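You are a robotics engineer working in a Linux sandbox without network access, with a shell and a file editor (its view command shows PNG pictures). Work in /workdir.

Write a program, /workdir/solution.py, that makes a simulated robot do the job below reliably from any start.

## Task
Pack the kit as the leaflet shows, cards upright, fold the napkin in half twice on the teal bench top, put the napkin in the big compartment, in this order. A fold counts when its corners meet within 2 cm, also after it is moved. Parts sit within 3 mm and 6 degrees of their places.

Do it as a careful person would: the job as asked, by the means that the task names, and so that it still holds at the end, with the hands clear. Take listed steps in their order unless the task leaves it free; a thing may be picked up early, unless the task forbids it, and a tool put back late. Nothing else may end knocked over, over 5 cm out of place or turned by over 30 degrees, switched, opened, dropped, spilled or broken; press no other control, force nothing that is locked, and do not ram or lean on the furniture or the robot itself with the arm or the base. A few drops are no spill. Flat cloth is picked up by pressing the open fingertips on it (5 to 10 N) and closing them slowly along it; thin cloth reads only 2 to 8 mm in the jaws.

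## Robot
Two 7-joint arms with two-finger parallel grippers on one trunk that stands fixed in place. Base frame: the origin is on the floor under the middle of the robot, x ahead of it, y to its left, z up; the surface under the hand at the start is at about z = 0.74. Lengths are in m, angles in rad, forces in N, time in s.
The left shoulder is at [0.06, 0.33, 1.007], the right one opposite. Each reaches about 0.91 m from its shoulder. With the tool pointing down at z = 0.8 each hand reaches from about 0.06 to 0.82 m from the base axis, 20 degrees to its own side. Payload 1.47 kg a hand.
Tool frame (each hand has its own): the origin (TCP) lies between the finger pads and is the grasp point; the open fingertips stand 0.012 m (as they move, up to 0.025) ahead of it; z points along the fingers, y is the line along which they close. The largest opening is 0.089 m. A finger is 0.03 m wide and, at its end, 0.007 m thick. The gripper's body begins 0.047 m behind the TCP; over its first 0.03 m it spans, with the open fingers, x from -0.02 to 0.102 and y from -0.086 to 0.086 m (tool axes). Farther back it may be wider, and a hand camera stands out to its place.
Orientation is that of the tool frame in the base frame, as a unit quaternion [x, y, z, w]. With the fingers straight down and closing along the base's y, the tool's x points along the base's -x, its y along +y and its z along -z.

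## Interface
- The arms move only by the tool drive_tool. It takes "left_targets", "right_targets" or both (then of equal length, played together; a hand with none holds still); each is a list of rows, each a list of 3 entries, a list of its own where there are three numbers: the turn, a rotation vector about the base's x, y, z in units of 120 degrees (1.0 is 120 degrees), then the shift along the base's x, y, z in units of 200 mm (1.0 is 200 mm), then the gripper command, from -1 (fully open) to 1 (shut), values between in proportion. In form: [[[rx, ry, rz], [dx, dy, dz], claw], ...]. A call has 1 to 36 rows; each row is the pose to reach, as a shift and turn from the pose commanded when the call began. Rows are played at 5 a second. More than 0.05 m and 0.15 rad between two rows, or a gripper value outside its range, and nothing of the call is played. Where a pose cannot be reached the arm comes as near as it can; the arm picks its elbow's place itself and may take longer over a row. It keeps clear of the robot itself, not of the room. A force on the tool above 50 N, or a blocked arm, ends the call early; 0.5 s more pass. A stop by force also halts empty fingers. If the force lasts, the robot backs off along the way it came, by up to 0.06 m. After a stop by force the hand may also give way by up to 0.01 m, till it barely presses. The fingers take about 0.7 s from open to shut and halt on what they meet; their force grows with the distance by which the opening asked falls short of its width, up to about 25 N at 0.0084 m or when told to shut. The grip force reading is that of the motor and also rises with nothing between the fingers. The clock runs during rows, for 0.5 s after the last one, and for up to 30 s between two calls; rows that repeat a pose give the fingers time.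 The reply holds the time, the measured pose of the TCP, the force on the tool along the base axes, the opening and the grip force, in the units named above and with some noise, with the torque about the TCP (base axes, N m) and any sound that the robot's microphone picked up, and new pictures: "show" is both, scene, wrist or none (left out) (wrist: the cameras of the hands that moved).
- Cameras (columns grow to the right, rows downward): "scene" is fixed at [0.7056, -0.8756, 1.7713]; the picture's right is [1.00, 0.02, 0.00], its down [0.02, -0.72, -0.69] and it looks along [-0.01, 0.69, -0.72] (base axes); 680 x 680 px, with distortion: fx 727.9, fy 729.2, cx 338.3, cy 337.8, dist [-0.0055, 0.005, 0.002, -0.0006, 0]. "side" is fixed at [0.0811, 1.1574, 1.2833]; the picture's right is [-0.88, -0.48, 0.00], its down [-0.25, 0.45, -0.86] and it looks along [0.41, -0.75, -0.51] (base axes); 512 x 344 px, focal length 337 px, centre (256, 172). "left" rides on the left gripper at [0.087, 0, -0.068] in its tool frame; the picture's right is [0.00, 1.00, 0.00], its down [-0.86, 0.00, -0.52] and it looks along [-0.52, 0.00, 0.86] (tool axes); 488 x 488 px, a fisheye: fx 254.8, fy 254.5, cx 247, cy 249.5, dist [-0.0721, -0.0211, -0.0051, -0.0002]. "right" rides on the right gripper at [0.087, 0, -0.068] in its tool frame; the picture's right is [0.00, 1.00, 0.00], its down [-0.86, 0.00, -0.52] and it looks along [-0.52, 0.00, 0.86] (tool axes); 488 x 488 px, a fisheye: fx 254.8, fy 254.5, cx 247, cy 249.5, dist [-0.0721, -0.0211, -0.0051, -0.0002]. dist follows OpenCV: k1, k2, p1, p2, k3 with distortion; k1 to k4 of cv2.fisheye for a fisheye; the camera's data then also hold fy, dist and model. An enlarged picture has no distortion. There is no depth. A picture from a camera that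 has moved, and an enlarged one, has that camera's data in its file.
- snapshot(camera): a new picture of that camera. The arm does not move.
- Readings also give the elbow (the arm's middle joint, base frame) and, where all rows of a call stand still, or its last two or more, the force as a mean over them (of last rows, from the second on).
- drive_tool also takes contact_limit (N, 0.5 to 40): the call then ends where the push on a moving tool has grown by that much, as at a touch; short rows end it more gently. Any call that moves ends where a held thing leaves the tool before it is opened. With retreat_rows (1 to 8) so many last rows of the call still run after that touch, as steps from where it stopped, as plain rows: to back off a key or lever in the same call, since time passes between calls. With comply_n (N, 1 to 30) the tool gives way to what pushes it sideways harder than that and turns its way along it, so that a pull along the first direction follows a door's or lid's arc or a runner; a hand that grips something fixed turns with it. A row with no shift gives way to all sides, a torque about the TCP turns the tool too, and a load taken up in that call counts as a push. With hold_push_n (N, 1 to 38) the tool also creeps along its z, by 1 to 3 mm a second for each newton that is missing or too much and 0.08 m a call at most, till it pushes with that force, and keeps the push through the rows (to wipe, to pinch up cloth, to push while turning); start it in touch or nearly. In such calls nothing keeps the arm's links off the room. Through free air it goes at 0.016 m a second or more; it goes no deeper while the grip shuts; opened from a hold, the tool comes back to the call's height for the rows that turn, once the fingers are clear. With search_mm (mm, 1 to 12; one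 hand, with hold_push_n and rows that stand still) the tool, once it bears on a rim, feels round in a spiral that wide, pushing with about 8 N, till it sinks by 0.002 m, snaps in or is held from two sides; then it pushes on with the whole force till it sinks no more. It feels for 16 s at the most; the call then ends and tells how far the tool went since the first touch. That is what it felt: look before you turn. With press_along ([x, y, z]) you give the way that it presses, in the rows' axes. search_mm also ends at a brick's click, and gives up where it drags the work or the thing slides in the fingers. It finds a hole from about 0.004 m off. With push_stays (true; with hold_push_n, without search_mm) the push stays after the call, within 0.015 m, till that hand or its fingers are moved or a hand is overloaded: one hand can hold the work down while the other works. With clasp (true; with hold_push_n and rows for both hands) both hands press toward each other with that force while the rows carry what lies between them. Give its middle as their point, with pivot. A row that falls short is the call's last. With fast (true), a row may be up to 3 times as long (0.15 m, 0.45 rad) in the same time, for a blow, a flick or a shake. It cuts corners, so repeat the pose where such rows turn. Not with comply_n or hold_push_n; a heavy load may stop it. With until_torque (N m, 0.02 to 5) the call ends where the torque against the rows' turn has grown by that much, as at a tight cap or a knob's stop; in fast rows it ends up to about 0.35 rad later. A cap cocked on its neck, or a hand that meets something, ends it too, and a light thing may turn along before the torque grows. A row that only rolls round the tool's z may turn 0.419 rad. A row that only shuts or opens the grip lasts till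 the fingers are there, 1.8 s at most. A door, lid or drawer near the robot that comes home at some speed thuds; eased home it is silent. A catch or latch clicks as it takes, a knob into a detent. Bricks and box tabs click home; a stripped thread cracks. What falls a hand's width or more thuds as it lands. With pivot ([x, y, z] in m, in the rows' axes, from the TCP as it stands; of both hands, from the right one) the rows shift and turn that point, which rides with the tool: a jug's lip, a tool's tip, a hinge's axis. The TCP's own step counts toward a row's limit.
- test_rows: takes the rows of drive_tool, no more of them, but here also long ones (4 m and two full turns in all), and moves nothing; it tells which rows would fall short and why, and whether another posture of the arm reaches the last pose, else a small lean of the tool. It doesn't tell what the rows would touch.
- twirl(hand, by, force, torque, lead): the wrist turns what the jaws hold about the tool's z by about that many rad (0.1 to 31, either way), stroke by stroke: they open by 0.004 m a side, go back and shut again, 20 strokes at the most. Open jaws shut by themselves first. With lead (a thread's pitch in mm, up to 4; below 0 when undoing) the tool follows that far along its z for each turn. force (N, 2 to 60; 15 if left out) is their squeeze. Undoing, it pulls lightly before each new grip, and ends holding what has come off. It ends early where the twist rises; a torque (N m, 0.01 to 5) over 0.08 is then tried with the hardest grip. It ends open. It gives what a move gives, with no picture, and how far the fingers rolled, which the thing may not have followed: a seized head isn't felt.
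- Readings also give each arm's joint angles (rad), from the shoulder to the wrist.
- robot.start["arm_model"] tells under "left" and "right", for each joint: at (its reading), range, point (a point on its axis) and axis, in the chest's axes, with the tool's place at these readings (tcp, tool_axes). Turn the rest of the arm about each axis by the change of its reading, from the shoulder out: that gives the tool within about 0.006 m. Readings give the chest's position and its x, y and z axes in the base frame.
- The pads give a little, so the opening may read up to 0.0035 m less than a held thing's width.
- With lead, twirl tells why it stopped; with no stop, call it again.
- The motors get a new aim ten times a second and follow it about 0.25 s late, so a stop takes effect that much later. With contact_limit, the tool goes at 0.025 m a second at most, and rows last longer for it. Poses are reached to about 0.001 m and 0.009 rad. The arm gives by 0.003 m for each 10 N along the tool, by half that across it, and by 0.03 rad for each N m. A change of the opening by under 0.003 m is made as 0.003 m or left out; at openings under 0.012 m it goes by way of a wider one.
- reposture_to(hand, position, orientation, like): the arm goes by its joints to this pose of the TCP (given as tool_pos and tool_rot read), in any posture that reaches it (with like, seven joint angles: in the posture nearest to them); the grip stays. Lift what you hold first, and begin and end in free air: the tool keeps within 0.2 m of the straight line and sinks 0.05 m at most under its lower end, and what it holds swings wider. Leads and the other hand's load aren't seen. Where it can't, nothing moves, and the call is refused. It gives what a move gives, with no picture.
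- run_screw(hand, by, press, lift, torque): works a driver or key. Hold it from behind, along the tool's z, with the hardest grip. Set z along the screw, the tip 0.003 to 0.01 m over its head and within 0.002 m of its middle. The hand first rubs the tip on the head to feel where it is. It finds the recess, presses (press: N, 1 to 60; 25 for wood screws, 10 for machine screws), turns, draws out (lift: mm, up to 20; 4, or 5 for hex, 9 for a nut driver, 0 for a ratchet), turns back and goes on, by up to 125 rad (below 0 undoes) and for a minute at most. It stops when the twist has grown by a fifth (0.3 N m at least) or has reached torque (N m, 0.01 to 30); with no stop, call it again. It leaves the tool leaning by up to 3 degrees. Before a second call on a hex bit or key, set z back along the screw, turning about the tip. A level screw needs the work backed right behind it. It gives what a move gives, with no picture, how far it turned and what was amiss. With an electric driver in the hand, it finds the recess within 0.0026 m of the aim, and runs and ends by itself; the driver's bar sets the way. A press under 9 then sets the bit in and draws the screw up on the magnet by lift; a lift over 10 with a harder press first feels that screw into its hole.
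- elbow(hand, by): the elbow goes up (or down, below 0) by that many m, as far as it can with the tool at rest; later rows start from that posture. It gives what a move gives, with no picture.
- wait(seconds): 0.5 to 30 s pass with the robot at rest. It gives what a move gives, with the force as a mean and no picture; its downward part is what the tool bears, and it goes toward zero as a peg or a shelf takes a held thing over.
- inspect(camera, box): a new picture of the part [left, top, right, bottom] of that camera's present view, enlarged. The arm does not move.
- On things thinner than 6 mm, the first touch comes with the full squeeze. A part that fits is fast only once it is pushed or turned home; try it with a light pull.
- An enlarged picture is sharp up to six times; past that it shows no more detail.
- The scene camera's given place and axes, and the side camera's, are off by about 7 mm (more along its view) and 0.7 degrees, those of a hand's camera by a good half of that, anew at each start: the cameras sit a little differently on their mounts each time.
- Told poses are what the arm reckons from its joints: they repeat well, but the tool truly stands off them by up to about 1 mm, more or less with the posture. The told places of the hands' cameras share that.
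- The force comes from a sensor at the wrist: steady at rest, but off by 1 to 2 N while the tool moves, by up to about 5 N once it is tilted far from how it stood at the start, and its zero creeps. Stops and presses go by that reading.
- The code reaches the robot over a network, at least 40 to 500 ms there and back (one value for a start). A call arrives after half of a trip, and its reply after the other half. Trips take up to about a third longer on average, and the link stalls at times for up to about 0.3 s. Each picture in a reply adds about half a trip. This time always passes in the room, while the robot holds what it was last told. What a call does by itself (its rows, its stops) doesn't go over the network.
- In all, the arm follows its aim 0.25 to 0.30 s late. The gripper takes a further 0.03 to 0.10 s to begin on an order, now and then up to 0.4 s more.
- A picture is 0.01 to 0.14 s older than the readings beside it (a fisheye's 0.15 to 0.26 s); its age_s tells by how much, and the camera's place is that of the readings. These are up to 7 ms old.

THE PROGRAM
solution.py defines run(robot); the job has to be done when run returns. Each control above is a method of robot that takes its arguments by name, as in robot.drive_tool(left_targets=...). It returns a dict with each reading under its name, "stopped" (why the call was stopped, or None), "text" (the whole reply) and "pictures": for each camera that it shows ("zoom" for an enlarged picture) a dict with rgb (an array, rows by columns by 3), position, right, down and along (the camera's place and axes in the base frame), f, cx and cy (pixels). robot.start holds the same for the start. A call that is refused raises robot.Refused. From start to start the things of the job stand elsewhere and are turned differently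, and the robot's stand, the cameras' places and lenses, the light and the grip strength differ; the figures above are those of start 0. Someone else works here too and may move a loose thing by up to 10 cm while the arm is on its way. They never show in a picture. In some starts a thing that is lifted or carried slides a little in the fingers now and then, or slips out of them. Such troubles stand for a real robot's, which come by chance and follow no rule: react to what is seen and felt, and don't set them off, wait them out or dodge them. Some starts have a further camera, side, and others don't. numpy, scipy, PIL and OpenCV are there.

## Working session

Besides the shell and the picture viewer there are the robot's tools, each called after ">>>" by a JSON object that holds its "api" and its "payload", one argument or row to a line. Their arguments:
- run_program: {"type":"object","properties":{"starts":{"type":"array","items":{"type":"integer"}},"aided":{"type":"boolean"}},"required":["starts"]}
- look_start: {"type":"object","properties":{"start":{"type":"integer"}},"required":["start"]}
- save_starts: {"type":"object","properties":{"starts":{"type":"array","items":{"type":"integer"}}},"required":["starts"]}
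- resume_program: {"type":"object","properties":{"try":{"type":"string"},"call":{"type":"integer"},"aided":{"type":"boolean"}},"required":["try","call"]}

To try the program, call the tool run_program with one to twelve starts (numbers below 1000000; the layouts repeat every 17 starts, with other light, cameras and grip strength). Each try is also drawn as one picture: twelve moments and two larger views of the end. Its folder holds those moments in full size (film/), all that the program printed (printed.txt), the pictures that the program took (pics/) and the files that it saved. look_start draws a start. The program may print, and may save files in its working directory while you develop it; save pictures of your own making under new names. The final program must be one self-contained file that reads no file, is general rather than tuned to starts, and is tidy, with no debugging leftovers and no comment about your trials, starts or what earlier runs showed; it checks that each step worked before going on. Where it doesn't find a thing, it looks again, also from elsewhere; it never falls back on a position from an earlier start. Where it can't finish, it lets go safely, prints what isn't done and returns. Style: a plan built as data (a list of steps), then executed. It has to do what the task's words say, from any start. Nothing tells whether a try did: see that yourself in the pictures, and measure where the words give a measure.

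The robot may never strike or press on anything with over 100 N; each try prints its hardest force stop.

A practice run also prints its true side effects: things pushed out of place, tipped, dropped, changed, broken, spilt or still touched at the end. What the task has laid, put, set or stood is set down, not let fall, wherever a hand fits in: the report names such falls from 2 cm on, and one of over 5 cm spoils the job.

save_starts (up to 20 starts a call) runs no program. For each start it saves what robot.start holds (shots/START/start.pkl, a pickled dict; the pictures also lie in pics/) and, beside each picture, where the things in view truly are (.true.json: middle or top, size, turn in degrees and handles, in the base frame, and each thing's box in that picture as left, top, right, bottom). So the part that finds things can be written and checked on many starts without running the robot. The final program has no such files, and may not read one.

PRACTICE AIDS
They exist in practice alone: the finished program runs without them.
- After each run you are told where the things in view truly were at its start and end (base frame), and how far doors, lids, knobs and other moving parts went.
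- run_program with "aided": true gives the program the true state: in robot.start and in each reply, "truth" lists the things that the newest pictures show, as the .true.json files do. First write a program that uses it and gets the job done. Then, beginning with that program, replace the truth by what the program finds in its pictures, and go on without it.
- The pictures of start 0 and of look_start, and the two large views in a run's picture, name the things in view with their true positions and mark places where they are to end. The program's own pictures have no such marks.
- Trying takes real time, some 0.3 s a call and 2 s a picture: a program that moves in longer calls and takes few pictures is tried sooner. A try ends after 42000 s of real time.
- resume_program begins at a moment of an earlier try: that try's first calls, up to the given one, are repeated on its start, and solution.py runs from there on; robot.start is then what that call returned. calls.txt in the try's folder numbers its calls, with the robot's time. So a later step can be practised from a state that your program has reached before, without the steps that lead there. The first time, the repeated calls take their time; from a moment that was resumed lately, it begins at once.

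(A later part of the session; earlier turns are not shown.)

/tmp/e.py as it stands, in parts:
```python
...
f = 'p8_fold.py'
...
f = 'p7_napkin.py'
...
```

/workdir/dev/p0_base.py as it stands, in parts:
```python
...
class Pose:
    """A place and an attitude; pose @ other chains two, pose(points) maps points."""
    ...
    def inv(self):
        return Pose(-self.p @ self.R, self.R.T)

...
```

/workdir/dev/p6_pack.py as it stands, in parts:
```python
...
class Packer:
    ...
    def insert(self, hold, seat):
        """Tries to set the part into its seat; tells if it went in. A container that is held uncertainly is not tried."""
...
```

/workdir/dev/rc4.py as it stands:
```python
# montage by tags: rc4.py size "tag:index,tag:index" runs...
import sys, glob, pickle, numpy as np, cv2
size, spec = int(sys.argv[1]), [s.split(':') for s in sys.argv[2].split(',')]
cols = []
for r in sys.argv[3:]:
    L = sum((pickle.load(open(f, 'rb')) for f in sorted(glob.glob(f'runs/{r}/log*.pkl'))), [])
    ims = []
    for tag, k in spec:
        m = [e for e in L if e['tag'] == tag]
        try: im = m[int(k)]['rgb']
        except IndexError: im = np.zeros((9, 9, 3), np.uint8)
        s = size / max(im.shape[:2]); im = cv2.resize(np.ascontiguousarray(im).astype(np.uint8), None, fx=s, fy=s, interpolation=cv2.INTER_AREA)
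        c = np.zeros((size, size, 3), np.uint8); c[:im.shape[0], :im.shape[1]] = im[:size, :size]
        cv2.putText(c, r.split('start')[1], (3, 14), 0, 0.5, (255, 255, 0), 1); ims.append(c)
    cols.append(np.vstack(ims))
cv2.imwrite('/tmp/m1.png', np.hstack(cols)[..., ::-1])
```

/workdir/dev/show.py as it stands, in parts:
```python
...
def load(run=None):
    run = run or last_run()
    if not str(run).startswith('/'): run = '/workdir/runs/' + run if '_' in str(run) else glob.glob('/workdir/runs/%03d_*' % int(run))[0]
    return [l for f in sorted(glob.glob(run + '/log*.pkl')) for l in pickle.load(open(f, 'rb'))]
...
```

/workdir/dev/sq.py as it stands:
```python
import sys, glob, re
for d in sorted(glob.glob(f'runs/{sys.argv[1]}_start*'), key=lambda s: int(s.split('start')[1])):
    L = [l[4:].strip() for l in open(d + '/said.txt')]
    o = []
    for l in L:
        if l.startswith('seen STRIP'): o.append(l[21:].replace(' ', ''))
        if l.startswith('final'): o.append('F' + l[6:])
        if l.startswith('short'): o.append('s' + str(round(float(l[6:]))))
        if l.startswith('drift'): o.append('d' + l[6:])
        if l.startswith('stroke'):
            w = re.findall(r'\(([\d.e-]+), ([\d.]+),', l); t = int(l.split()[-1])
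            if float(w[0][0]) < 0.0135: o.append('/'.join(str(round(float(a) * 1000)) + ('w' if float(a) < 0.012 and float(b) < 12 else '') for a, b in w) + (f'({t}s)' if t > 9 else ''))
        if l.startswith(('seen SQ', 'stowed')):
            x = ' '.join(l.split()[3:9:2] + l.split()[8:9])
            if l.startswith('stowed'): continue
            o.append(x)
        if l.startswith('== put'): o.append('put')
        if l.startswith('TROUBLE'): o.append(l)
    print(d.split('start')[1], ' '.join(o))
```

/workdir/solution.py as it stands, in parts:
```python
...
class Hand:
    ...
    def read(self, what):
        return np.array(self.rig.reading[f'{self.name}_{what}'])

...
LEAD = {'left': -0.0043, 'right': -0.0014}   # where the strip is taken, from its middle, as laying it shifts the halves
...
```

>>> {"api": "run_program", "payload": {
  "starts": [89,90,91,92,93,102,103,104],
  "aided": true
}}

```text
start 89: the program ran to its end; ended at 410 s after 240 calls; force stops 0; side effects: none; picture: runs/092_start89/film.png
truly, at the start (base frame, m): gift box middle [0.631, -0.161, 0.758], turned -90.0 degrees; dill seed jar middle [0.597, -0.43, 0.773], turned 55.0 degrees; mustard seed jar middle [0.303, -0.295, 0.773], turned -2.0 degrees; chilli flake jar middle [0.916, -0.206, 0.773], turned -141.0 degrees; peppercorn jar middle [0.402, -0.322, 0.773], turned 72.0 degrees; garlic bulb middle [0.419, -0.427, 0.766], turned -168.0 degrees; salt pot middle [0.703, -0.442, 0.769], turned 52.0 degrees; vinegar bottle middle [0.656, -0.549, 0.793], turned -92.0 degrees; wooden tamper middle [0.495, -0.56, 0.785], turned 176.0 degrees; box divider middle [0.576, -0.321, 0.767], turned 1.0 degrees; gift card middle [0.746, -0.319, 0.773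], turned 1.0 degrees; kit price ticket middle [0.822, -0.39, 0.769], turned -72.0 degrees; napkin middle [0.563, 0.199, 0.742], its own corners [[0.405, 0.349, 0.741], [0.414, 0.043, 0.741], [0.721, 0.045, 0.741], [0.712, 0.36, 0.741]], 92% lying open; teal bench top top [0.613, -0.01, 0.74], turned -90.0 degrees; big compartment top [0.575, -0.161, 0.746], turned -90.0 degrees; divider rack middle [0.631, -0.321, 0.748], turned 1.0 degrees
truly, at the end (base frame, m): gift box middle [0.631, -0.161, 0.758], turned -90.0 degrees; dill seed jar middle [0.597, -0.43, 0.773], turned 55.0 degrees; mustard seed jar middle [0.303, -0.295, 0.773], turned -2.0 degrees; chilli flake jar middle [0.916, -0.206, 0.773], turned -141.0 degrees; peppercorn jar middle [0.402, -0.322, 0.773], turned 72.0 degrees; garlic bulb middle [0.419, -0.427, 0.766], turned -168.0 degrees; salt pot middle [0.703, -0.442, 0.769], turned 52.0 degrees; vinegar bottle middle [0.656, -0.549, 0.793], turned -92.0 degrees; wooden tamper middle [0.495, -0.56, 0.785], turned 176.0 degrees; box divider middle [0.576, -0.321, 0.767], turned 1.0 degrees; gift card middle [0.746, -0.319, 0.773], turned 1.0 degrees; kit price ticket middle [0.822, -0.39, 0.769], turned -72.0 degrees; napkin middle [0.568, -0.155, 0.75], its own corners [[0.486, -0.087, 0.747], [0.494, -0.082, 0.749], [0.497, -0.083, 0.749], [0.486, -0.088, 0.747]], 23% lying open; teal bench top top [0.613, -0.01, 0.74], turned -90.0 degrees; big compartment top [0.575, -0.161, 0.746], turned -90.0 degrees; cup tread middle [0.488, -0.91, 0.746], turned -90.0 degrees

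start 90: the program ran to its end; ended at 383 s after 243 calls; force stops 0; side effects: none; picture: runs/092_start90/film.png
truly, at the start (base frame, m): gift box middle [0.574, -0.039, 0.758], turned -84.0 degrees; dill seed jar middle [0.405, -0.261, 0.773], turned 38.0 degrees; mustard seed jar middle [0.468, -0.295, 0.773], turned 16.0 degrees; chilli flake jar middle [0.883, -0.318, 0.773], turned -31.0 degrees; peppercorn jar middle [0.678, -0.428, 0.773], turned 133.0 degrees; garlic bulb middle [0.609, -0.289, 0.766], turned -140.0 degrees; salt pot middle [0.714, -0.364, 0.769], turned -67.0 degrees; vinegar bottle middle [0.514, -0.371, 0.793], turned 132.0 degrees; wooden tamper middle [0.534, -0.297, 0.785], turned -97.0 degrees; box divider middle [0.569, -0.213, 0.767], turned 2.0 degrees; gift card middle [0.739, -0.208, 0.773], turned 2.0 degrees; kit price ticket middle [0.818, -0.291, 0.769], turned -69.0 degrees; napkin middle [0.607, 0.343, 0.742], its own corners [[0.428, 0.467, 0.741], [0.483, 0.167, 0.741], [0.787, 0.216, 0.741], [0.729, 0.525, 0.741]], 92% lying open; teal bench top top [0.613, 0.09, 0.74], turned -90.0 degrees; big compartment top [0.518, -0.044, 0.746], turned -84.0 degrees; divider rack middle [0.624, -0.212, 0.748], turned 2.0 degrees
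truly, at the end (base frame, m): gift box middle [0.574, -0.039, 0.758], turned -84.0 degrees; dill seed jar middle [0.405, -0.261, 0.773], turned 38.0 degrees; mustard seed jar middle [0.468, -0.295, 0.773], turned 16.0 degrees; chilli flake jar middle [0.883, -0.318, 0.773], turned -31.0 degrees; peppercorn jar middle [0.678, -0.428, 0.773], turned 133.0 degrees; garlic bulb middle [0.609, -0.289, 0.766], turned -140.0 degrees; salt pot middle [0.714, -0.364, 0.769], turned -67.0 degrees; vinegar bottle middle [0.514, -0.371, 0.793], turned 132.0 degrees; wooden tamper middle [0.534, -0.297, 0.785], turned -97.0 degrees; box divider middle [0.569, -0.213, 0.767], turned 2.0 degrees; gift card middle [0.739, -0.208, 0.773], turned 2.0 degrees; kit price ticket middle [0.818, -0.291, 0.769], turned -69.0 degrees; napkin middle [0.511, -0.041, 0.75], its own corners [[0.429, 0.022, 0.747], [0.445, 0.039, 0.749], [0.437, 0.036, 0.747], [0.426, 0.019, 0.747]], 25% lying open; teal bench top top [0.613, 0.09, 0.74], turned -90.0 degrees; big compartment top [0.518, -0.044, 0.746], turned -84.0 degrees; cup tread middle [0.488, -0.81, 0.746], turned -90.0 degrees

start 91: the program ran to its end; ended at 381 s after 227 calls; force stops 0; side effects: none; picture: runs/092_start91/film.png
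truly, at the start (base frame, m): gift box middle [0.583, -0.058, 0.758], turned -88.0 degrees; dill seed jar middle [0.415, -0.346, 0.773], turned 85.0 degrees; mustard seed jar middle [0.558, -0.281, 0.773], turned 135.0 degrees; chilli flake jar middle [0.852, -0.201, 0.773], turned -104.0 degrees; peppercorn jar middle [0.643, -0.349, 0.773], turned 100.0 degrees; garlic bulb middle [0.716, -0.377, 0.766], turned 59.0 degrees; salt pot middle [0.292, -0.299, 0.769], turned -120.0 degrees; vinegar bottle middle [0.54, -0.346, 0.793], turned -172.0 degrees; wooden tamper middle [0.341, -0.135, 0.785], turned 136.0 degrees; box divider middle [0.584, -0.217, 0.767], turned 0.0 degrees; gift card middle [0.754, -0.216, 0.773], turned 0.0 degrees; kit price ticket middle [0.841, -0.297, 0.769], turned -97.0 degrees; napkin middle [0.631, 0.345, 0.742], its own corners [[0.456, 0.475, 0.741], [0.501, 0.172, 0.741], [0.806, 0.211, 0.741], [0.759, 0.523, 0.741]], 92% lying open; teal bench top top [0.613, 0.09, 0.74], turned -90.0 degrees; big compartment top [0.527, -0.06, 0.746], turned -88.0 degrees; divider rack middle [0.639, -0.217, 0.748], turned 0.0 degrees
truly, at the end (base frame, m): gift box middle [0.583, -0.058, 0.758], turned -88.0 degrees; dill seed jar middle [0.415, -0.346, 0.773], turned 85.0 degrees; mustard seed jar middle [0.558, -0.281, 0.773], turned 135.0 degrees; chilli flake jar middle [0.852, -0.201, 0.773], turned -104.0 degrees; peppercorn jar middle [0.643, -0.349, 0.773], turned 100.0 degrees; garlic bulb middle [0.716, -0.377, 0.766], turned 59.0 degrees; salt pot middle [0.292, -0.299, 0.769], turned -120.0 degrees; vinegar bottle middle [0.54, -0.346, 0.793], turned -172.0 degrees; wooden tamper middle [0.341, -0.135, 0.785], turned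 136.0 degrees; box divider middle [0.584, -0.217, 0.767], turned 0.0 degrees; gift card middle [0.754, -0.216, 0.773], turned 0.0 degrees; kit price ticket middle [0.841, -0.297, 0.769], turned -97.0 degrees; napkin middle [0.517, -0.06, 0.75], its own corners [[0.443, 0.015, 0.747], [0.448, 0.013, 0.749], [0.441, 0.008, 0.749], [0.443, 0.014, 0.747]], 23% lying open; teal bench top top [0.613, 0.09, 0.74], turned -90.0 degrees; big compartment top [0.527, -0.06, 0.746], turned -88.0 degrees; cup tread middle [0.488, -0.81, 0.746], turned -90.0 degrees

start 92: the program ran to its end; ended at 418 s after 243 calls; force stops 0; side effects: none; picture: runs/092_start92/film.png
truly, at the start (base frame, m): gift box middle [0.615, -0.036, 0.758], turned -93.0 degrees; dill seed jar middle [0.425, -0.27, 0.773], turned 75.0 degrees; mustard seed jar middle [0.622, -0.28, 0.773], turned -47.0 degrees; chilli flake jar middle [0.569, -0.386, 0.773], turned -154.0 degrees; peppercorn jar middle [0.343, -0.272, 0.773], turned -38.0 degrees; garlic bulb middle [0.344, -0.366, 0.766], turned 99.0 degrees; salt pot middle [0.73, -0.449, 0.769], turned -83.0 degrees; vinegar bottle middle [0.682, -0.278, 0.793], turned -2.0 degrees; wooden tamper middle [0.843, -0.338, 0.785], turned 63.0 degrees; box divider middle [0.632, -0.208, 0.767], turned -4.0 degrees; gift card middle [0.802, -0.219, 0.773], turned -4.0 degrees; kit price ticket middle [0.739, -0.362, 0.769], turned -92.0 degrees; napkin middle [0.626, 0.312, 0.742], its own corners [[0.454, 0.445, 0.741], [0.493, 0.142, 0.741], [0.799, 0.175, 0.741], [0.758, 0.488, 0.741]], 93% lying open; teal bench top top [0.613, 0.09, 0.74], turned -90.0 degrees; big compartment top [0.559, -0.033, 0.746], turned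 -93.0 degrees; cup tread middle [0.488, -0.81, 0.746], turned -90.0 degrees
truly, at the end (base frame, m): gift box middle [0.615, -0.036, 0.758], turned -93.0 degrees; dill seed jar middle [0.425, -0.27, 0.773], turned 75.0 degrees; mustard seed jar middle [0.622, -0.28, 0.773], turned -47.0 degrees; chilli flake jar middle [0.569, -0.386, 0.773], turned -154.0 degrees; peppercorn jar middle [0.343, -0.272, 0.773], turned -38.0 degrees; garlic bulb middle [0.344, -0.366, 0.766], turned 99.0 degrees; salt pot middle [0.73, -0.449, 0.769], turned -83.0 degrees; vinegar bottle middle [0.682, -0.278, 0.793], turned -2.0 degrees; wooden tamper middle [0.843, -0.338, 0.785], turned 63.0 degrees; box divider middle [0.632, -0.208, 0.767], turned -4.0 degrees; gift card middle [0.802, -0.219, 0.773], turned -4.0 degrees; kit price ticket middle [0.739, -0.362, 0.769], turned -92.0 degrees; napkin middle [0.545, -0.029, 0.752], its own corners [[0.479, 0.045, 0.747], [0.473, 0.055, 0.747], [0.48, 0.056, 0.747], [0.477, 0.043, 0.747]], 25% lying open; teal bench top top [0.613, 0.09, 0.74], turned -90.0 degrees; big compartment top [0.559, -0.033, 0.746], turned -93.0 degrees; cup tread middle [0.488, -0.81, 0.746], turned -90.0 degrees

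start 93: the program ran to its end; ended at 431 s after 232 calls; force stops 0; side effects: none; picture: runs/092_start93/film.png
truly, at the start (base frame, m): gift box middle [0.64, -0.07, 0.758], turned -89.0 degrees; dill seed jar middle [0.586, -0.343, 0.773], turned -137.0 degrees; mustard seed jar middle [0.695, -0.336, 0.773], turned -77.0 degrees; chilli flake jar middle [0.517, -0.428, 0.773], turned 149.0 degrees; peppercorn jar middle [0.58, -0.509, 0.773], turned 19.0 degrees; garlic bulb middle [0.849, -0.426, 0.766], turned -35.0 degrees; salt pot middle [0.871, -0.324, 0.769], turned -84.0 degrees; vinegar bottle middle [0.4, -0.348, 0.793], turned -82.0 degrees; wooden tamper middle [0.448, -0.475, 0.785], turned 58.0 degrees; box divider middle [0.522, -0.263, 0.767], turned -5.0 degrees; gift card middle [0.691, -0.277, 0.773], turned -5.0 degrees; kit price ticket middle [0.741, -0.407, 0.769], turned -68.0 degrees; napkin middle [0.591, 0.266, 0.742], its own corners [[0.431, 0.414, 0.741], [0.444, 0.108, 0.741], [0.751, 0.115, 0.741], [0.738, 0.429, 0.741]], 93% lying open; teal bench top top [0.613, 0.04, 0.74], turned -90.0 degrees; big compartment top [0.584, -0.071, 0.746], turned -89.0 degrees; cup tread middle [0.488, -0.86, 0.746], turned -90.0 degrees
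truly, at the end (base frame, m): gift box middle [0.64, -0.07, 0.758], turned -89.0 degrees; dill seed jar middle [0.586, -0.343, 0.773], turned -137.0 degrees; mustard seed jar middle [0.695, -0.336, 0.773], turned -77.0 degrees; chilli flake jar middle [0.517, -0.428, 0.773], turned 149.0 degrees; peppercorn jar middle [0.58, -0.509, 0.773], turned 19.0 degrees; garlic bulb middle [0.849, -0.426, 0.766], turned -35.0 degrees; salt pot middle [0.871, -0.324, 0.769], turned -84.0 degrees; vinegar bottle middle [0.4, -0.348, 0.793], turned -82.0 degrees; wooden tamper middle [0.448, -0.475, 0.785], turned 58.0 degrees; box divider middle [0.522, -0.263, 0.767], turned -5.0 degrees; gift card middle [0.691, -0.277, 0.773], turned -5.0 degrees; kit price ticket middle [0.741, -0.407, 0.769], turned -68.0 degrees; napkin middle [0.577, -0.068, 0.752], its own corners [[0.501, 0.004, 0.747], [0.505, 0.003, 0.749], [0.511, 0.007, 0.749], [0.5, 0.001, 0.747]], 22% lying open; teal bench top top [0.613, 0.04, 0.74], turned -90.0 degrees; big compartment top [0.584, -0.071, 0.746], turned -89.0 degrees; cup tread middle [0.488, -0.86, 0.746], turned -90.0 degrees

start 102: the program ran to its end; ended at 387 s after 255 calls; force stops 0; side effects: none; picture: runs/092_start102/film.png
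truly, at the start (base frame, m): gift box middle [0.646, 0.063, 0.758], turned -89.0 degrees; dill seed jar middle [0.852, -0.324, 0.773], turned 113.0 degrees; mustard seed jar middle [0.646, -0.214, 0.773], turned -30.0 degrees; chilli flake jar middle [0.743, -0.319, 0.773], turned -59.0 degrees; peppercorn jar middle [0.513, -0.295, 0.773], turned 111.0 degrees; garlic bulb middle [0.748, -0.182, 0.766], turned 120.0 degrees; salt pot middle [0.579, -0.267, 0.769], turned -10.0 degrees; vinegar bottle middle [0.74, -0.253, 0.793], turned 151.0 degrees; wooden tamper middle [0.379, -0.115, 0.785], turned -33.0 degrees; box divider middle [0.63, -0.123, 0.767], turned 0.0 degrees; gift card middle [0.8, -0.122, 0.773], turned 0.0 degrees; kit price ticket middle [0.899, -0.119, 0.769], turned -76.0 degrees; napkin middle [0.617, 0.405, 0.742], its own corners [[0.417, 0.49, 0.741], [0.532, 0.207, 0.741], [0.819, 0.317, 0.741], [0.7, 0.608, 0.741]], 93% lying open; teal bench top top [0.663, 0.19, 0.74], turned -90.0 degrees; big compartment top [0.59, 0.062, 0.746], turned -89.0 degrees; cup tread middle [0.538, -0.71, 0.746], turned -90.0 degrees
truly, at the end (base frame, m): gift box middle [0.646, 0.063, 0.758], turned -89.0 degrees; dill seed jar middle [0.852, -0.324, 0.773], turned 113.0 degrees; mustard seed jar middle [0.646, -0.214, 0.773], turned -30.0 degrees; chilli flake jar middle [0.743, -0.319, 0.773], turned -59.0 degrees; peppercorn jar middle [0.513, -0.295, 0.773], turned 111.0 degrees; garlic bulb middle [0.748, -0.182, 0.766], turned 120.0 degrees; salt pot middle [0.579, -0.267, 0.769], turned -10.0 degrees; vinegar bottle middle [0.74, -0.253, 0.793], turned 151.0 degrees; wooden tamper middle [0.379, -0.115, 0.785], turned -33.0 degrees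; box divider middle [0.63, -0.123, 0.767], turned 0.0 degrees; gift card middle [0.8, -0.122, 0.773], turned 0.0 degrees; kit price ticket middle [0.899, -0.119, 0.769], turned -76.0 degrees; napkin middle [0.578, 0.065, 0.751], its own corners [[0.512, 0.145, 0.747], [0.515, 0.151, 0.748], [0.524, 0.153, 0.747], [0.509, 0.142, 0.747]], 22% lying open; teal bench top top [0.663, 0.19, 0.74], turned -90.0 degrees; big compartment top [0.59, 0.062, 0.746], turned -89.0 degrees; cup tread middle [0.538, -0.71, 0.746], turned -90.0 degrees

start 103: the program ran to its end; ended at 348 s after 226 calls; force stops 0; side effects: none; picture: runs/092_start103/film.png
truly, at the start (base frame, m): gift box middle [0.61, -0.001, 0.758], turned -91.0 degrees; dill seed jar middle [0.83, -0.345, 0.773], turned 126.0 degrees; mustard seed jar middle [0.333, -0.166, 0.773], turned 85.0 degrees; chilli flake jar middle [0.607, -0.228, 0.773], turned -103.0 degrees; peppercorn jar middle [0.505, -0.236, 0.773], turned 97.0 degrees; garlic bulb middle [0.425, -0.362, 0.766], turned -34.0 degrees; salt pot middle [0.545, -0.326, 0.769], turned -143.0 degrees; vinegar bottle middle [0.655, -0.311, 0.793], turned 87.0 degrees; wooden tamper middle [0.759, -0.345, 0.785], turned -44.0 degrees; box divider middle [0.639, -0.154, 0.767], turned 0.0 degrees; gift card middle [0.809, -0.154, 0.773], turned 0.0 degrees; kit price ticket middle [0.71, -0.23, 0.769], turned -117.0 degrees; napkin middle [0.607, 0.375, 0.742], its own corners [[0.41, 0.469, 0.741], [0.513, 0.181, 0.741], [0.805, 0.278, 0.741], [0.699, 0.575, 0.741]], 92% lying open; teal bench top top [0.613, 0.14, 0.74], turned -90.0 degrees; big compartment top [0.554, -0.001, 0.746], turned -91.0 degrees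; cup tread middle [0.488, -0.76, 0.746], turned -90.0 degrees
truly, at the end (base frame, m): gift box middle [0.61, -0.001, 0.758], turned -91.0 degrees; dill seed jar middle [0.83, -0.345, 0.773], turned 126.0 degrees; mustard seed jar middle [0.333, -0.166, 0.773], turned 85.0 degrees; chilli flake jar middle [0.607, -0.228, 0.773], turned -103.0 degrees; peppercorn jar middle [0.505, -0.236, 0.773], turned 97.0 degrees; garlic bulb middle [0.425, -0.362, 0.766], turned -34.0 degrees; salt pot middle [0.545, -0.326, 0.769], turned -143.0 degrees; vinegar bottle middle [0.655, -0.311, 0.793], turned 87.0 degrees; wooden tamper middle [0.759, -0.345, 0.785], turned -44.0 degrees; box divider middle [0.639, -0.154, 0.767], turned 0.0 degrees; gift card middle [0.809, -0.154, 0.773], turned 0.0 degrees; kit price ticket middle [0.71, -0.23, 0.769], turned -117.0 degrees; napkin middle [0.545, 0.0, 0.751], its own corners [[0.466, 0.069, 0.747], [0.473, 0.074, 0.749], [0.464, 0.064, 0.749], [0.465, 0.067, 0.747]], 25% lying open; teal bench top top [0.613, 0.14, 0.74], turned -90.0 degrees; big compartment top [0.554, -0.001, 0.746], turned -91.0 degrees; cup tread middle [0.488, -0.76, 0.746], turned -90.0 degrees

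start 104: the program ran to its end; ended at 368 s after 238 calls; force stops 0; side effects: none; picture: runs/092_start104/film.png
truly, at the start (base frame, m): gift box middle [0.568, 0.052, 0.758], turned -92.0 degrees; dill seed jar middle [0.302, -0.126, 0.773], turned 165.0 degrees; mustard seed jar middle [0.623, -0.242, 0.773], turned 55.0 degrees; chilli flake jar middle [0.612, -0.331, 0.773], turned 174.0 degrees; peppercorn jar middle [0.555, -0.254, 0.773], turned 91.0 degrees; garlic bulb middle [0.38, -0.127, 0.766], turned 72.0 degrees; salt pot middle [0.54, -0.163, 0.769], turned -179.0 degrees; vinegar bottle middle [0.884, -0.171, 0.793], turned -49.0 degrees; wooden tamper middle [0.702, -0.194, 0.785], turned 160.0 degrees; box divider middle [0.595, -0.109, 0.767], turned -1.0 degrees; gift card middle [0.765, -0.112, 0.773], turned -1.0 degrees; kit price ticket middle [0.794, -0.246, 0.769], turned -89.0 degrees; napkin middle [0.586, 0.447, 0.742], its own corners [[0.391, 0.543, 0.741], [0.49, 0.254, 0.741], [0.783, 0.348, 0.741], [0.679, 0.645, 0.741]], 93% lying open; teal bench top top [0.613, 0.19, 0.74], turned -90.0 degrees; big compartment top [0.512, 0.054, 0.746], turned -92.0 degrees; cup tread middle [0.488, -0.71, 0.746], turned -90.0 degrees
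truly, at the end (base frame, m): gift box middle [0.57, 0.05, 0.758], turned -92.0 degrees; dill seed jar middle [0.302, -0.126, 0.773], turned 165.0 degrees; mustard seed jar middle [0.623, -0.242, 0.773], turned 55.0 degrees; chilli flake jar middle [0.612, -0.331, 0.773], turned 174.0 degrees; peppercorn jar middle [0.555, -0.254, 0.773], turned 91.0 degrees; garlic bulb middle [0.38, -0.127, 0.766], turned 72.0 degrees; salt pot middle [0.54, -0.163, 0.769], turned -179.0 degrees; vinegar bottle middle [0.884, -0.171, 0.793], turned -49.0 degrees; wooden tamper middle [0.702, -0.194, 0.785], turned 160.0 degrees; box divider middle [0.595, -0.109, 0.767], turned -1.0 degrees; gift card middle [0.765, -0.112, 0.773], turned -1.0 degrees; kit price ticket middle [0.794, -0.246, 0.769], turned -89.0 degrees; napkin middle [0.497, 0.055, 0.751], its own corners [[0.432, 0.135, 0.747], [0.429, 0.133, 0.749], [0.43, 0.132, 0.748], [0.431, 0.133, 0.747]], 23% lying open; teal bench top top [0.613, 0.19, 0.74], turned -90.0 degrees; big compartment top [0.514, 0.051, 0.746], turned -92.0 degrees; cup tread middle [0.488, -0.71, 0.746], turned -90.0 degrees
```

```bash
cd /workdir; python3 dev/sq.py 092 | sed 's/^\([0-9]*\) .*B\[/\1 B[/'; grep -h HANG runs/092_*/said.txt | awk 'NR%2==0' | cut -c5-; python3 dev/rc4.py 170 "rect:-1,p:-3,p:-2,p:-1" 092_start{89,90,91,92,93,102,103,104}
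```

```text
89 B[-8,-7] 8/3 F[2.7,-1.2] 6w/6w F[-2.3,-3.6] [11,17,14] [-7,-9,-5] 19 0.24 s16 0 2 [-5,0,-2] [-3,-4,-1] 6 0.24 s0 put 6/10 [-3,8,8] [-1,-5,-4] 12 0.23 s7
90 B[-5,-1] 11/3 F[1.4,-0.4] [14,25,23] [-7,-19,-15] 31 0.27 s-1 put 8/8 [6,20,18] [-1,-16,-13] 25 0.24 s18 1 2 [8,21,18] [-2,-18,-15] 28 0.25 s10
91 B[-2,0] 4/6 F[-2.3,2.1] [1,1,1] [0,3,5] 5 0.24 s4 put 8/7 [7,5,5] [-5,1,2] 9 0.23 s7
92 B[-4,1] 7w/12 F[-1.1,0.6] [11,15,12] [-4,-18,-15] 23 0.25 s13 0 1 [1,2,1] [-3,-18,-14] 18 0.25 s0 put 9/6 [-7,-4,-6] [1,-12,-10] 13 0.25 s1
93 B[-8,-6] 6w/6w F[-2.6,-1.9] [12,16,15] [-5,-7,-3] 17 0.25 s17 0 2 [0,3,1] [1,-1,2] 4 0.25 s4 put 8/8 [-6,5,4] [4,-2,1] 13 0.22 s4
102 B[-3,3] 10/8 F[2.7,-0.4] 9/8 F[0.7,2.8] [11,28,24] [-5,-18,-15] 33 0.26 s-1 put 7/7 [6,18,17] [-2,-13,-10] 23 0.22 s16 4w [-9,5,2] [3,-10,-6] 19 0.22 s4
103 B[-4,-1] 4w/3 F[-2.6,0.3] [1,2,1] [0,1,3] 4 0.25 s4 put 7/8 [10,8,7] [-9,-7,-5] 13 0.25 s9
104 B[-4,-1] 3/4 F[-2.1,0.6] [8,8,7] [-7,-8,-3] 11 0.25 s9 2 [4,4,3] [-4,-4,-1] 6 0.25 s2 put 7/7w [-1,-2,-3] [-1,0,2] 4 0.23 s1
HANG fwd [-26.0,-19.0,-5.0,1.0] len [62.0,82.0,100.0,97.0] z 129
HANG fwd [-17.0,-15.0,-1.0,5.0] len [80.0,86.0,89.0,88.0] z 141
HANG fwd [-19.0,-19.0,-4.0,3.0] len [64.0,82.0,87.0,85.0] z 140
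HANG fwd [-20.0,-24.0,-15.0,-6.0] len [68.0,84.0,92.0,91.0] z 131
HANG fwd [-5.0,-8.0,-2.0,3.0] len [78.0,95.0,109.0,108.0] z 140
HANG fwd [-24.0,-25.0,-5.0,2.0] len [80.0,85.0,91.0,90.0] z 139
HANG fwd [-24.0,-23.0,-5.0,5.0] len [66.0,84.0,93.0,92.0] z 141
HANG fwd [-20.0,-17.0,-5.0,4.0] len [63.0,84.0,89.0,87.0] z 141
```

View /tmp/m1.png

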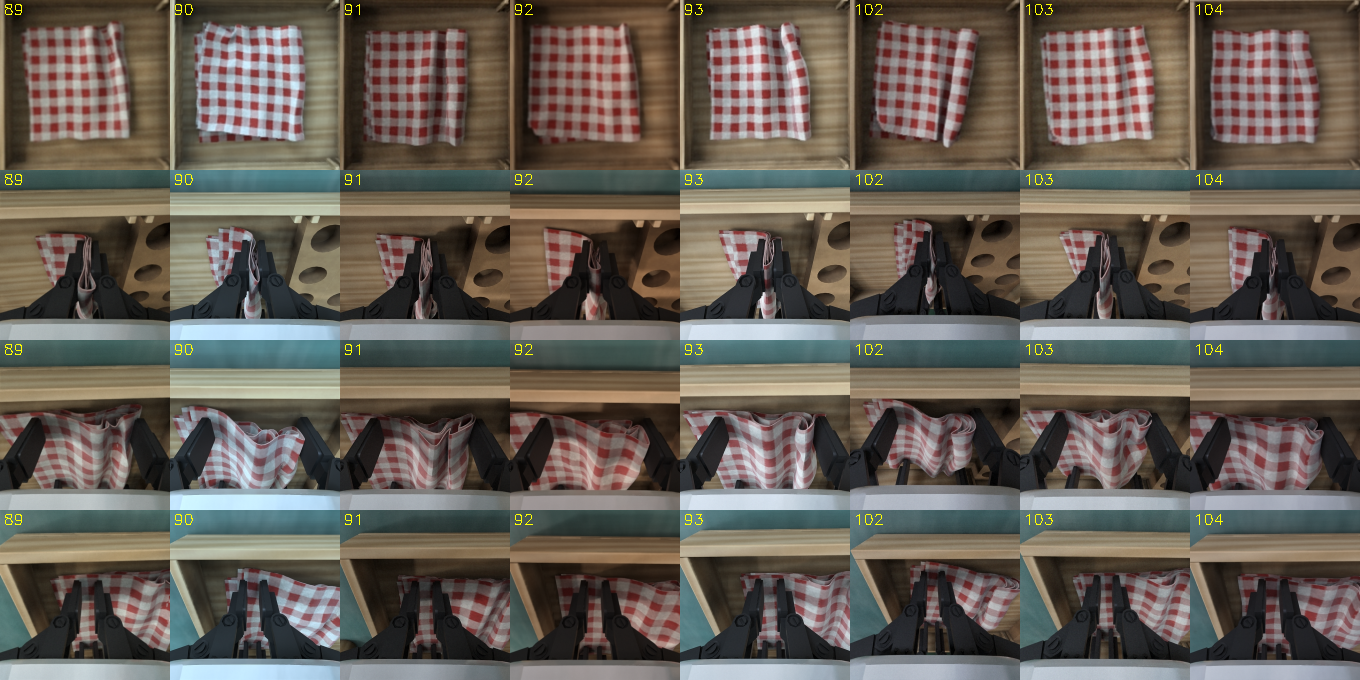

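```bash
cd /workdir && cat > /tmp/t5.py <<'E'
import sys; sys.path.insert(0,'/workdir/dev')
from lib import *
for d in sorted(glob.glob('runs/089_start*') + glob.glob('runs/092_start*')):
    L = sum((pickle.load(open(f, 'rb')) for f in sorted(glob.glob(d + '/log*.pkl'))), [])
    o = []; last = None
    S = [l for l in L if l.get('hand') == 'left' and l['tag'] in ('offsets', '<listcomp>')]
    for k, l in enumerate(S):
        if k + 1 < len(S) and abs(S[k + 1]['width'] - l['width']) < 0.002: continue
        T = {t['name']: t for t in (l['truth']['things'] if isinstance(l['truth'], dict) else l['truth'])}
        c = Pose(*l['tcp']).inv()(np.array(T['napkin']['own_corners']))[[1, 2, 3, 0]] * 1000
        o.append(f"w{l['width'] * 1000:.0f} " + ','.join(map(str, (abs(c[:, 1]) - l['width'] * 500).round().astype(int))) + '|' + ','.join(map(str, c[:, 0].round().astype(int))))
    t = [l.split() for l in open(d + '/said.txt') if 'seen SQ' in l][0]
    print(d[14:], '  '.join(o), t[4], t[6])
E
python3 /tmp/t5.py; python3 dev/rc4.py 170 "p:0,rect:2" 092_start{89,90,91,92,93,102,103,104}
```

```text
81 w50 86,92,99,105|32,28,28,28  w44 70,77,87,92|39,36,34,34  w12 60,76,97,99|40,36,28,29  w30 56,71,86,88|43,40,34,35  w6 57,72,85,86|44,42,36,39 [14,23,21] [-8,-14,-10]
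82 w50 90,94,93,99|24,21,24,24  w44 76,79,86,91|31,29,27,27  w4 75,82,84,86|30,28,31,33 [6,7,5] [-4,-13,-10]
83 w50 87,90,97,101|32,31,29,29  w44 76,80,85,88|34,34,33,34  w4 74,80,84,85|35,34,35,36 [10,11,8] [-5,-7,-3]
84 w50 93,101,101,106|25,20,26,27  w43 77,85,92,93|33,28,32,34  w6 77,86,97,99|35,32,30,30 [8,10,8] [-4,-5,-2]
85 w50 85,91,99,102|29,29,21,21  w44 71,76,88,91|34,34,24,24  w6 70,78,89,90|33,32,24,25 [7,7,5] [-5,-12,-9]
86 w51 94,99,104,106|21,15,19,20  w44 79,85,92,92|22,17,21,22  w11 79,84,91,91|23,18,23,24 [11,15,-41] [-8,-2,2]
87 w50 92,95,106,107|30,32,26,26  w43 77,79,94,94|36,38,31,32  w3 78,80,97,91|35,37,31,35 [-1,14,11] [2,-10,-8]
88 w50 76,87,97,105|36,34,18,18  w44 64,75,87,92|40,39,25,26  w4 64,80,84,86|41,38,29,32 [18,16,15] [-8,-10,-6]
102 w50 90,93,99,103|28,30,28,29  w44 75,78,90,93|35,37,31,31  w10 77,81,99,101|34,36,26,27  w30 69,73,90,93|39,40,32,33  w10 66,78,93,92|37,37,31,33 [11,28,24] [-5,-18,-15]
103 w50 88,91,99,103|34,34,26,26  w44 74,76,89,92|40,40,31,32  w4 79,79,84,86|37,38,36,37 [1,2,1] [0,1,3]
104 w50 89,92,99,103|31,31,29,29  w44 74,77,87,90|37,37,32,34  w3 69,77,83,85|40,38,36,38 [8,8,7] [-7,-8,-3]
89 w50 88,95,98,105|28,22,25,24  w44 73,79,90,93|35,30,30,31  w5 73,82,98,101|32,28,26,27  w30 70,77,87,90|33,30,30,31  w6 67,76,87,88|36,34,31,33 [11,17,14] [-7,-9,-5]
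90 w50 86,97,106,107|30,27,27,29  w44 69,81,94,95|34,33,27,29  w11 71,84,99,100|33,30,22,24 [14,25,23] [-7,-19,-15]
91 w50 94,97,102,104|24,25,20,21  w44 81,83,92,94|30,31,24,25  w4 85,86,88,90|28,28,28,28 [1,1,1] [0,3,5]
92 w50 85,90,96,101|27,27,24,24  w44 74,78,90,92|31,33,26,27  w6 73,80,89,90|29,31,28,29 [11,15,12] [-4,-18,-15]
93 w50 84,93,97,103|32,29,27,27  w44 68,77,83,90|39,36,33,34  w4 66,79,84,86|36,37,33,35 [12,16,15] [-5,-7,-3]
```

```bash
cd /workdir && cat > /tmp/t6.py <<'E'
import glob, re, numpy as np, sys
for r in sys.argv[1:]:
    D = sorted(glob.glob(f'runs/{r}_start*')); s = open(D[0] + '/solution.py').read()
    print(r, re.findall(r'^(?:LEAD|OFF2|LAST)\w* = [^#\n]*', s, re.M), re.findall(r'for (?:before, )?wide, narrow in .*', s))
    X = []
    for d in D:
        t = [l.split() for l in open(d + '/said.txt') if 'seen SQ' in l]
        if t: X.append(eval(t[0][4]) + eval(t[0][6]))
    X = np.array(X); print('  L', X[:, 1] - X[:, 0], (X[:, 1] - X[:, 0]).mean().round(1), 'A', X[:, 4] - X[:, 3], (X[:, 4] - X[:, 3]).mean().round(1), 'c2', X[:, 0], X[:, 3].mean().round(1))
E
python3 /tmp/t6.py 080 083 085 088 089 092
```

```text
080 ['LAST = 0.044'] ['for wide, narrow in ((0.05, 0.016), (LAST, 0)):']
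  L [  0 -17  -2  -3  -2] -4.8 A [ 4 16 13  9 12] 10.8 c2 [ 7  7 11 12 13] -7.4
083 ['LAST = 0.044'] ['for before, wide, narrow in ((0.016, 0.05, 0.016), (0.016, LAST, 0), (0.006, 0.034, 0)):']
  L [-2 -3 -3 -4 -1 -1 -3  3 -4  0] -1.8 A [15  7  4 14 -2 12  1  4  7  7] 6.9 c2 [14 14  2  3 15 12  7  9 11  8] -5.3
085 ["LEAD = {'left': -0.004, 'right': -0.0015}    ", 'LAST = 0.04'] ['for before, wide, narrow in ((0.016, 0.05, 0.016), (0.016, LAST, 0), (0.006, 0.03, 0)):']
  L [ 6 -3  4  9 -8 16  4] 4.0 A [ -5   9  -6  -8  10 -24  -8] -4.6 c2 [ 9 14 14 14 14  1 10] -5.1
088 ["LEAD = {'left': -0.003, 'right': -0.0015}    "] ['for wide, narrow in ((0.05, 0.016), (0.046, 0)):']
  L [  0  -1  -6 -11   0   1   2 -22] -4.6 A [-1 -5 -6 12  0 -9 -9 14] -0.5 c2 [13  1 13  7 10 13 13 16] -4.9
089 ["LEAD = {'left': -0.0043, 'right': -0.0014}   "] ['for before, wide, narrow in ((0.016, 0.05, 0.016), (0.016, 0.044, 0), (0.006, 0.03, 0)):']
  L [ 9  1  1  2  0  4 15 -2] 3.8 A [ -6  -9  -2  -1  -7   6 -12  -2] -4.1 c2 [14  6 10  8  7 11 -1 18] -5.0
092 ["LEAD = {'left': -0.0043, 'right': -0.0014}   "] ['for before, wide, narrow in ((0.016, 0.05, 0.016), (0.016, 0.044, 0), (0.006, 0.03, 0)):']
  L [17  1  0  6 11  0  4  4] 5.4 A [-13   1  -1  -2 -12   3 -14  -2] -5.0 c2 [11  1  8 11 14  1 11 12] -4.4
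```

```bash
cd /workdir && cat > dev/reg.py <<'E'
import glob, re, numpy as np, sys
np.set_printoptions(precision=1, suppress=True, linewidth=200)
X = []
for r in sys.argv[1:]:
    D = sorted(glob.glob(f'runs/{r}_start*')); s = open(D[0] + '/solution.py').read()
    lead = re.findall(r'^LEAD = ([^#\n]*)', s, re.M); lead = np.array(list(eval(lead[0]).values())) * 1000 if lead else np.zeros(2)
    for d in D:
        S = [l.split() for l in open(d + '/said.txt')]
        t = [l for l in S if l[1:3] == ['seen', 'SQUARE']]; f = [l for l in S if l[1] == 'final']
        if t and f:
            a, b = eval(t[0][4]), eval(t[0][6]); m = np.array(eval(f[-1][2])) - lead
            X.append([*m, a[1] - a[0], b[1] - b[0], len(f), *lead, *(np.array(eval(f[0][2])) - lead)])
X = np.array(X); A = np.c_[X[:, :2], np.ones(len(X))]
for k, n in ((2, 'L'), (3, 'A')):
    w = np.linalg.lstsq(A, X[:, k], rcond=None)[0]; print(n, w, 'sd', X[:, k].std().round(1), '->', (X[:, k] - A @ w).std().round(1))
for lead in np.unique(X[:, 5:7], axis=0): s = (X[:, 5:7] == lead).all(1); print(lead, s.sum(), 'm after 3', X[s, 7:].mean(0), X[s, 7:].std(0))
print(' '.join(f'({x[0]:.1f},{x[1]:.1f}|{x[2]:.0f},{x[3]:.0f}{"*" * int(x[4] > 1)})' for x in X[X[:, 0].argsort()]))
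E
python3 dev/reg.py 083 085 088 089 092
```

```text
L [ 2.  -0.3 -2.2] sd 6.9 -> 5.0
A [-2.4  0.2  3.4] sd 8.7 -> 6.5
[-4.3 -1.4] 16 m after 3 [3.9 1.2] [2.  3.2]
[-4.  -1.5] 7 m after 3 [4.8 2.2] [1.2 2.7]
[-3.  -1.5] 8 m after 3 [0.8 2.1] [1.5 2.6]
[0. 0.] 10 m after 3 [-1.5 -0. ] [1.2 2.6]
(-2.0,1.0|-3,4) (-1.8,-0.3|-4,14) (-1.7,1.2|-11,12) (-1.5,2.5|-1,12*) (-1.5,4.7|-22,14) (-1.3,-2.3|-1,-2) (-1.0,2.7|-2,15*) (-1.0,3.7|-3,7) (-0.8,-2.5|3,4) (-0.5,3.5|-3,1) (-0.5,1.0|-4,7) (-0.3,2.2|0,7) (0.5,4.0|-2,-2) (0.7,6.5|-6,-6) (1.0,1.0|-1,-5) (1.7,1.7|1,1) (1.7,-0.5|4,-2) (1.7,1.2|2,-9) (2.0,3.5|0,3) (2.0,-2.2|6,-2*) (2.0,2.0|0,0) (2.2,2.0|0,-1) (2.2,3.0|1,-9) (2.2,-2.7|0,-1) (2.7,6.0|-8,10) (3.0,2.5|0,-7) (3.2,-3.5|1,-9) (3.2,2.0|4,-14) (3.5,1.5|9,-6*) (3.5,-2.7|6,-5) (3.7,2.7|1,-2) (4.0,-3.5|2,-1) (4.5,1.2|4,-8) (4.5,1.5|4,6) (5.0,-0.2|4,-6) (5.0,9.2|15,-12) (5.0,4.2|17,-13*) (5.2,3.7|9,-8) (5.7,1.0|11,-12) (6.2,3.7|16,-24) (6.2,4.0|-3,9)
```

```bash
cd /workdir && sed -n '/== tighten its/,$p' runs/092_start90/said.txt | cut -c1-110; python3 dev/rc4.py 280 "rect:-5,rect:-3,rect:-1" 092_start90 092_start102 092_start92 092_start93
```

```text
 44 == tighten its fold there 337
 44 short 17.88
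 45  lies 0 0
 45  stroke None [(0.0009, 27.6, 5.8)] 4
 45 pinch [('left', 0.0009, 28.2)]
 45  stroke None [(0.0015, 27.7, 5.8)] 4
 45 pinch [('left', 0.0015, 27.8)]
 45  stroke None [(0.0257, 0.0, 5.2)] 4
 47 seen SQUARE along [8,21,18] across [-2,-18,-15] MAX 28 0.25 374
 47 short 10.21
 47 == see that it lies in the compartment 374
 49 stowed SQUARE along [8,21,18] across [-2,-18,-15] MAX 28 0.25 374
 49 sides [143.5,135.2,157.4,165.6]
 49 == take the hands away 374
```

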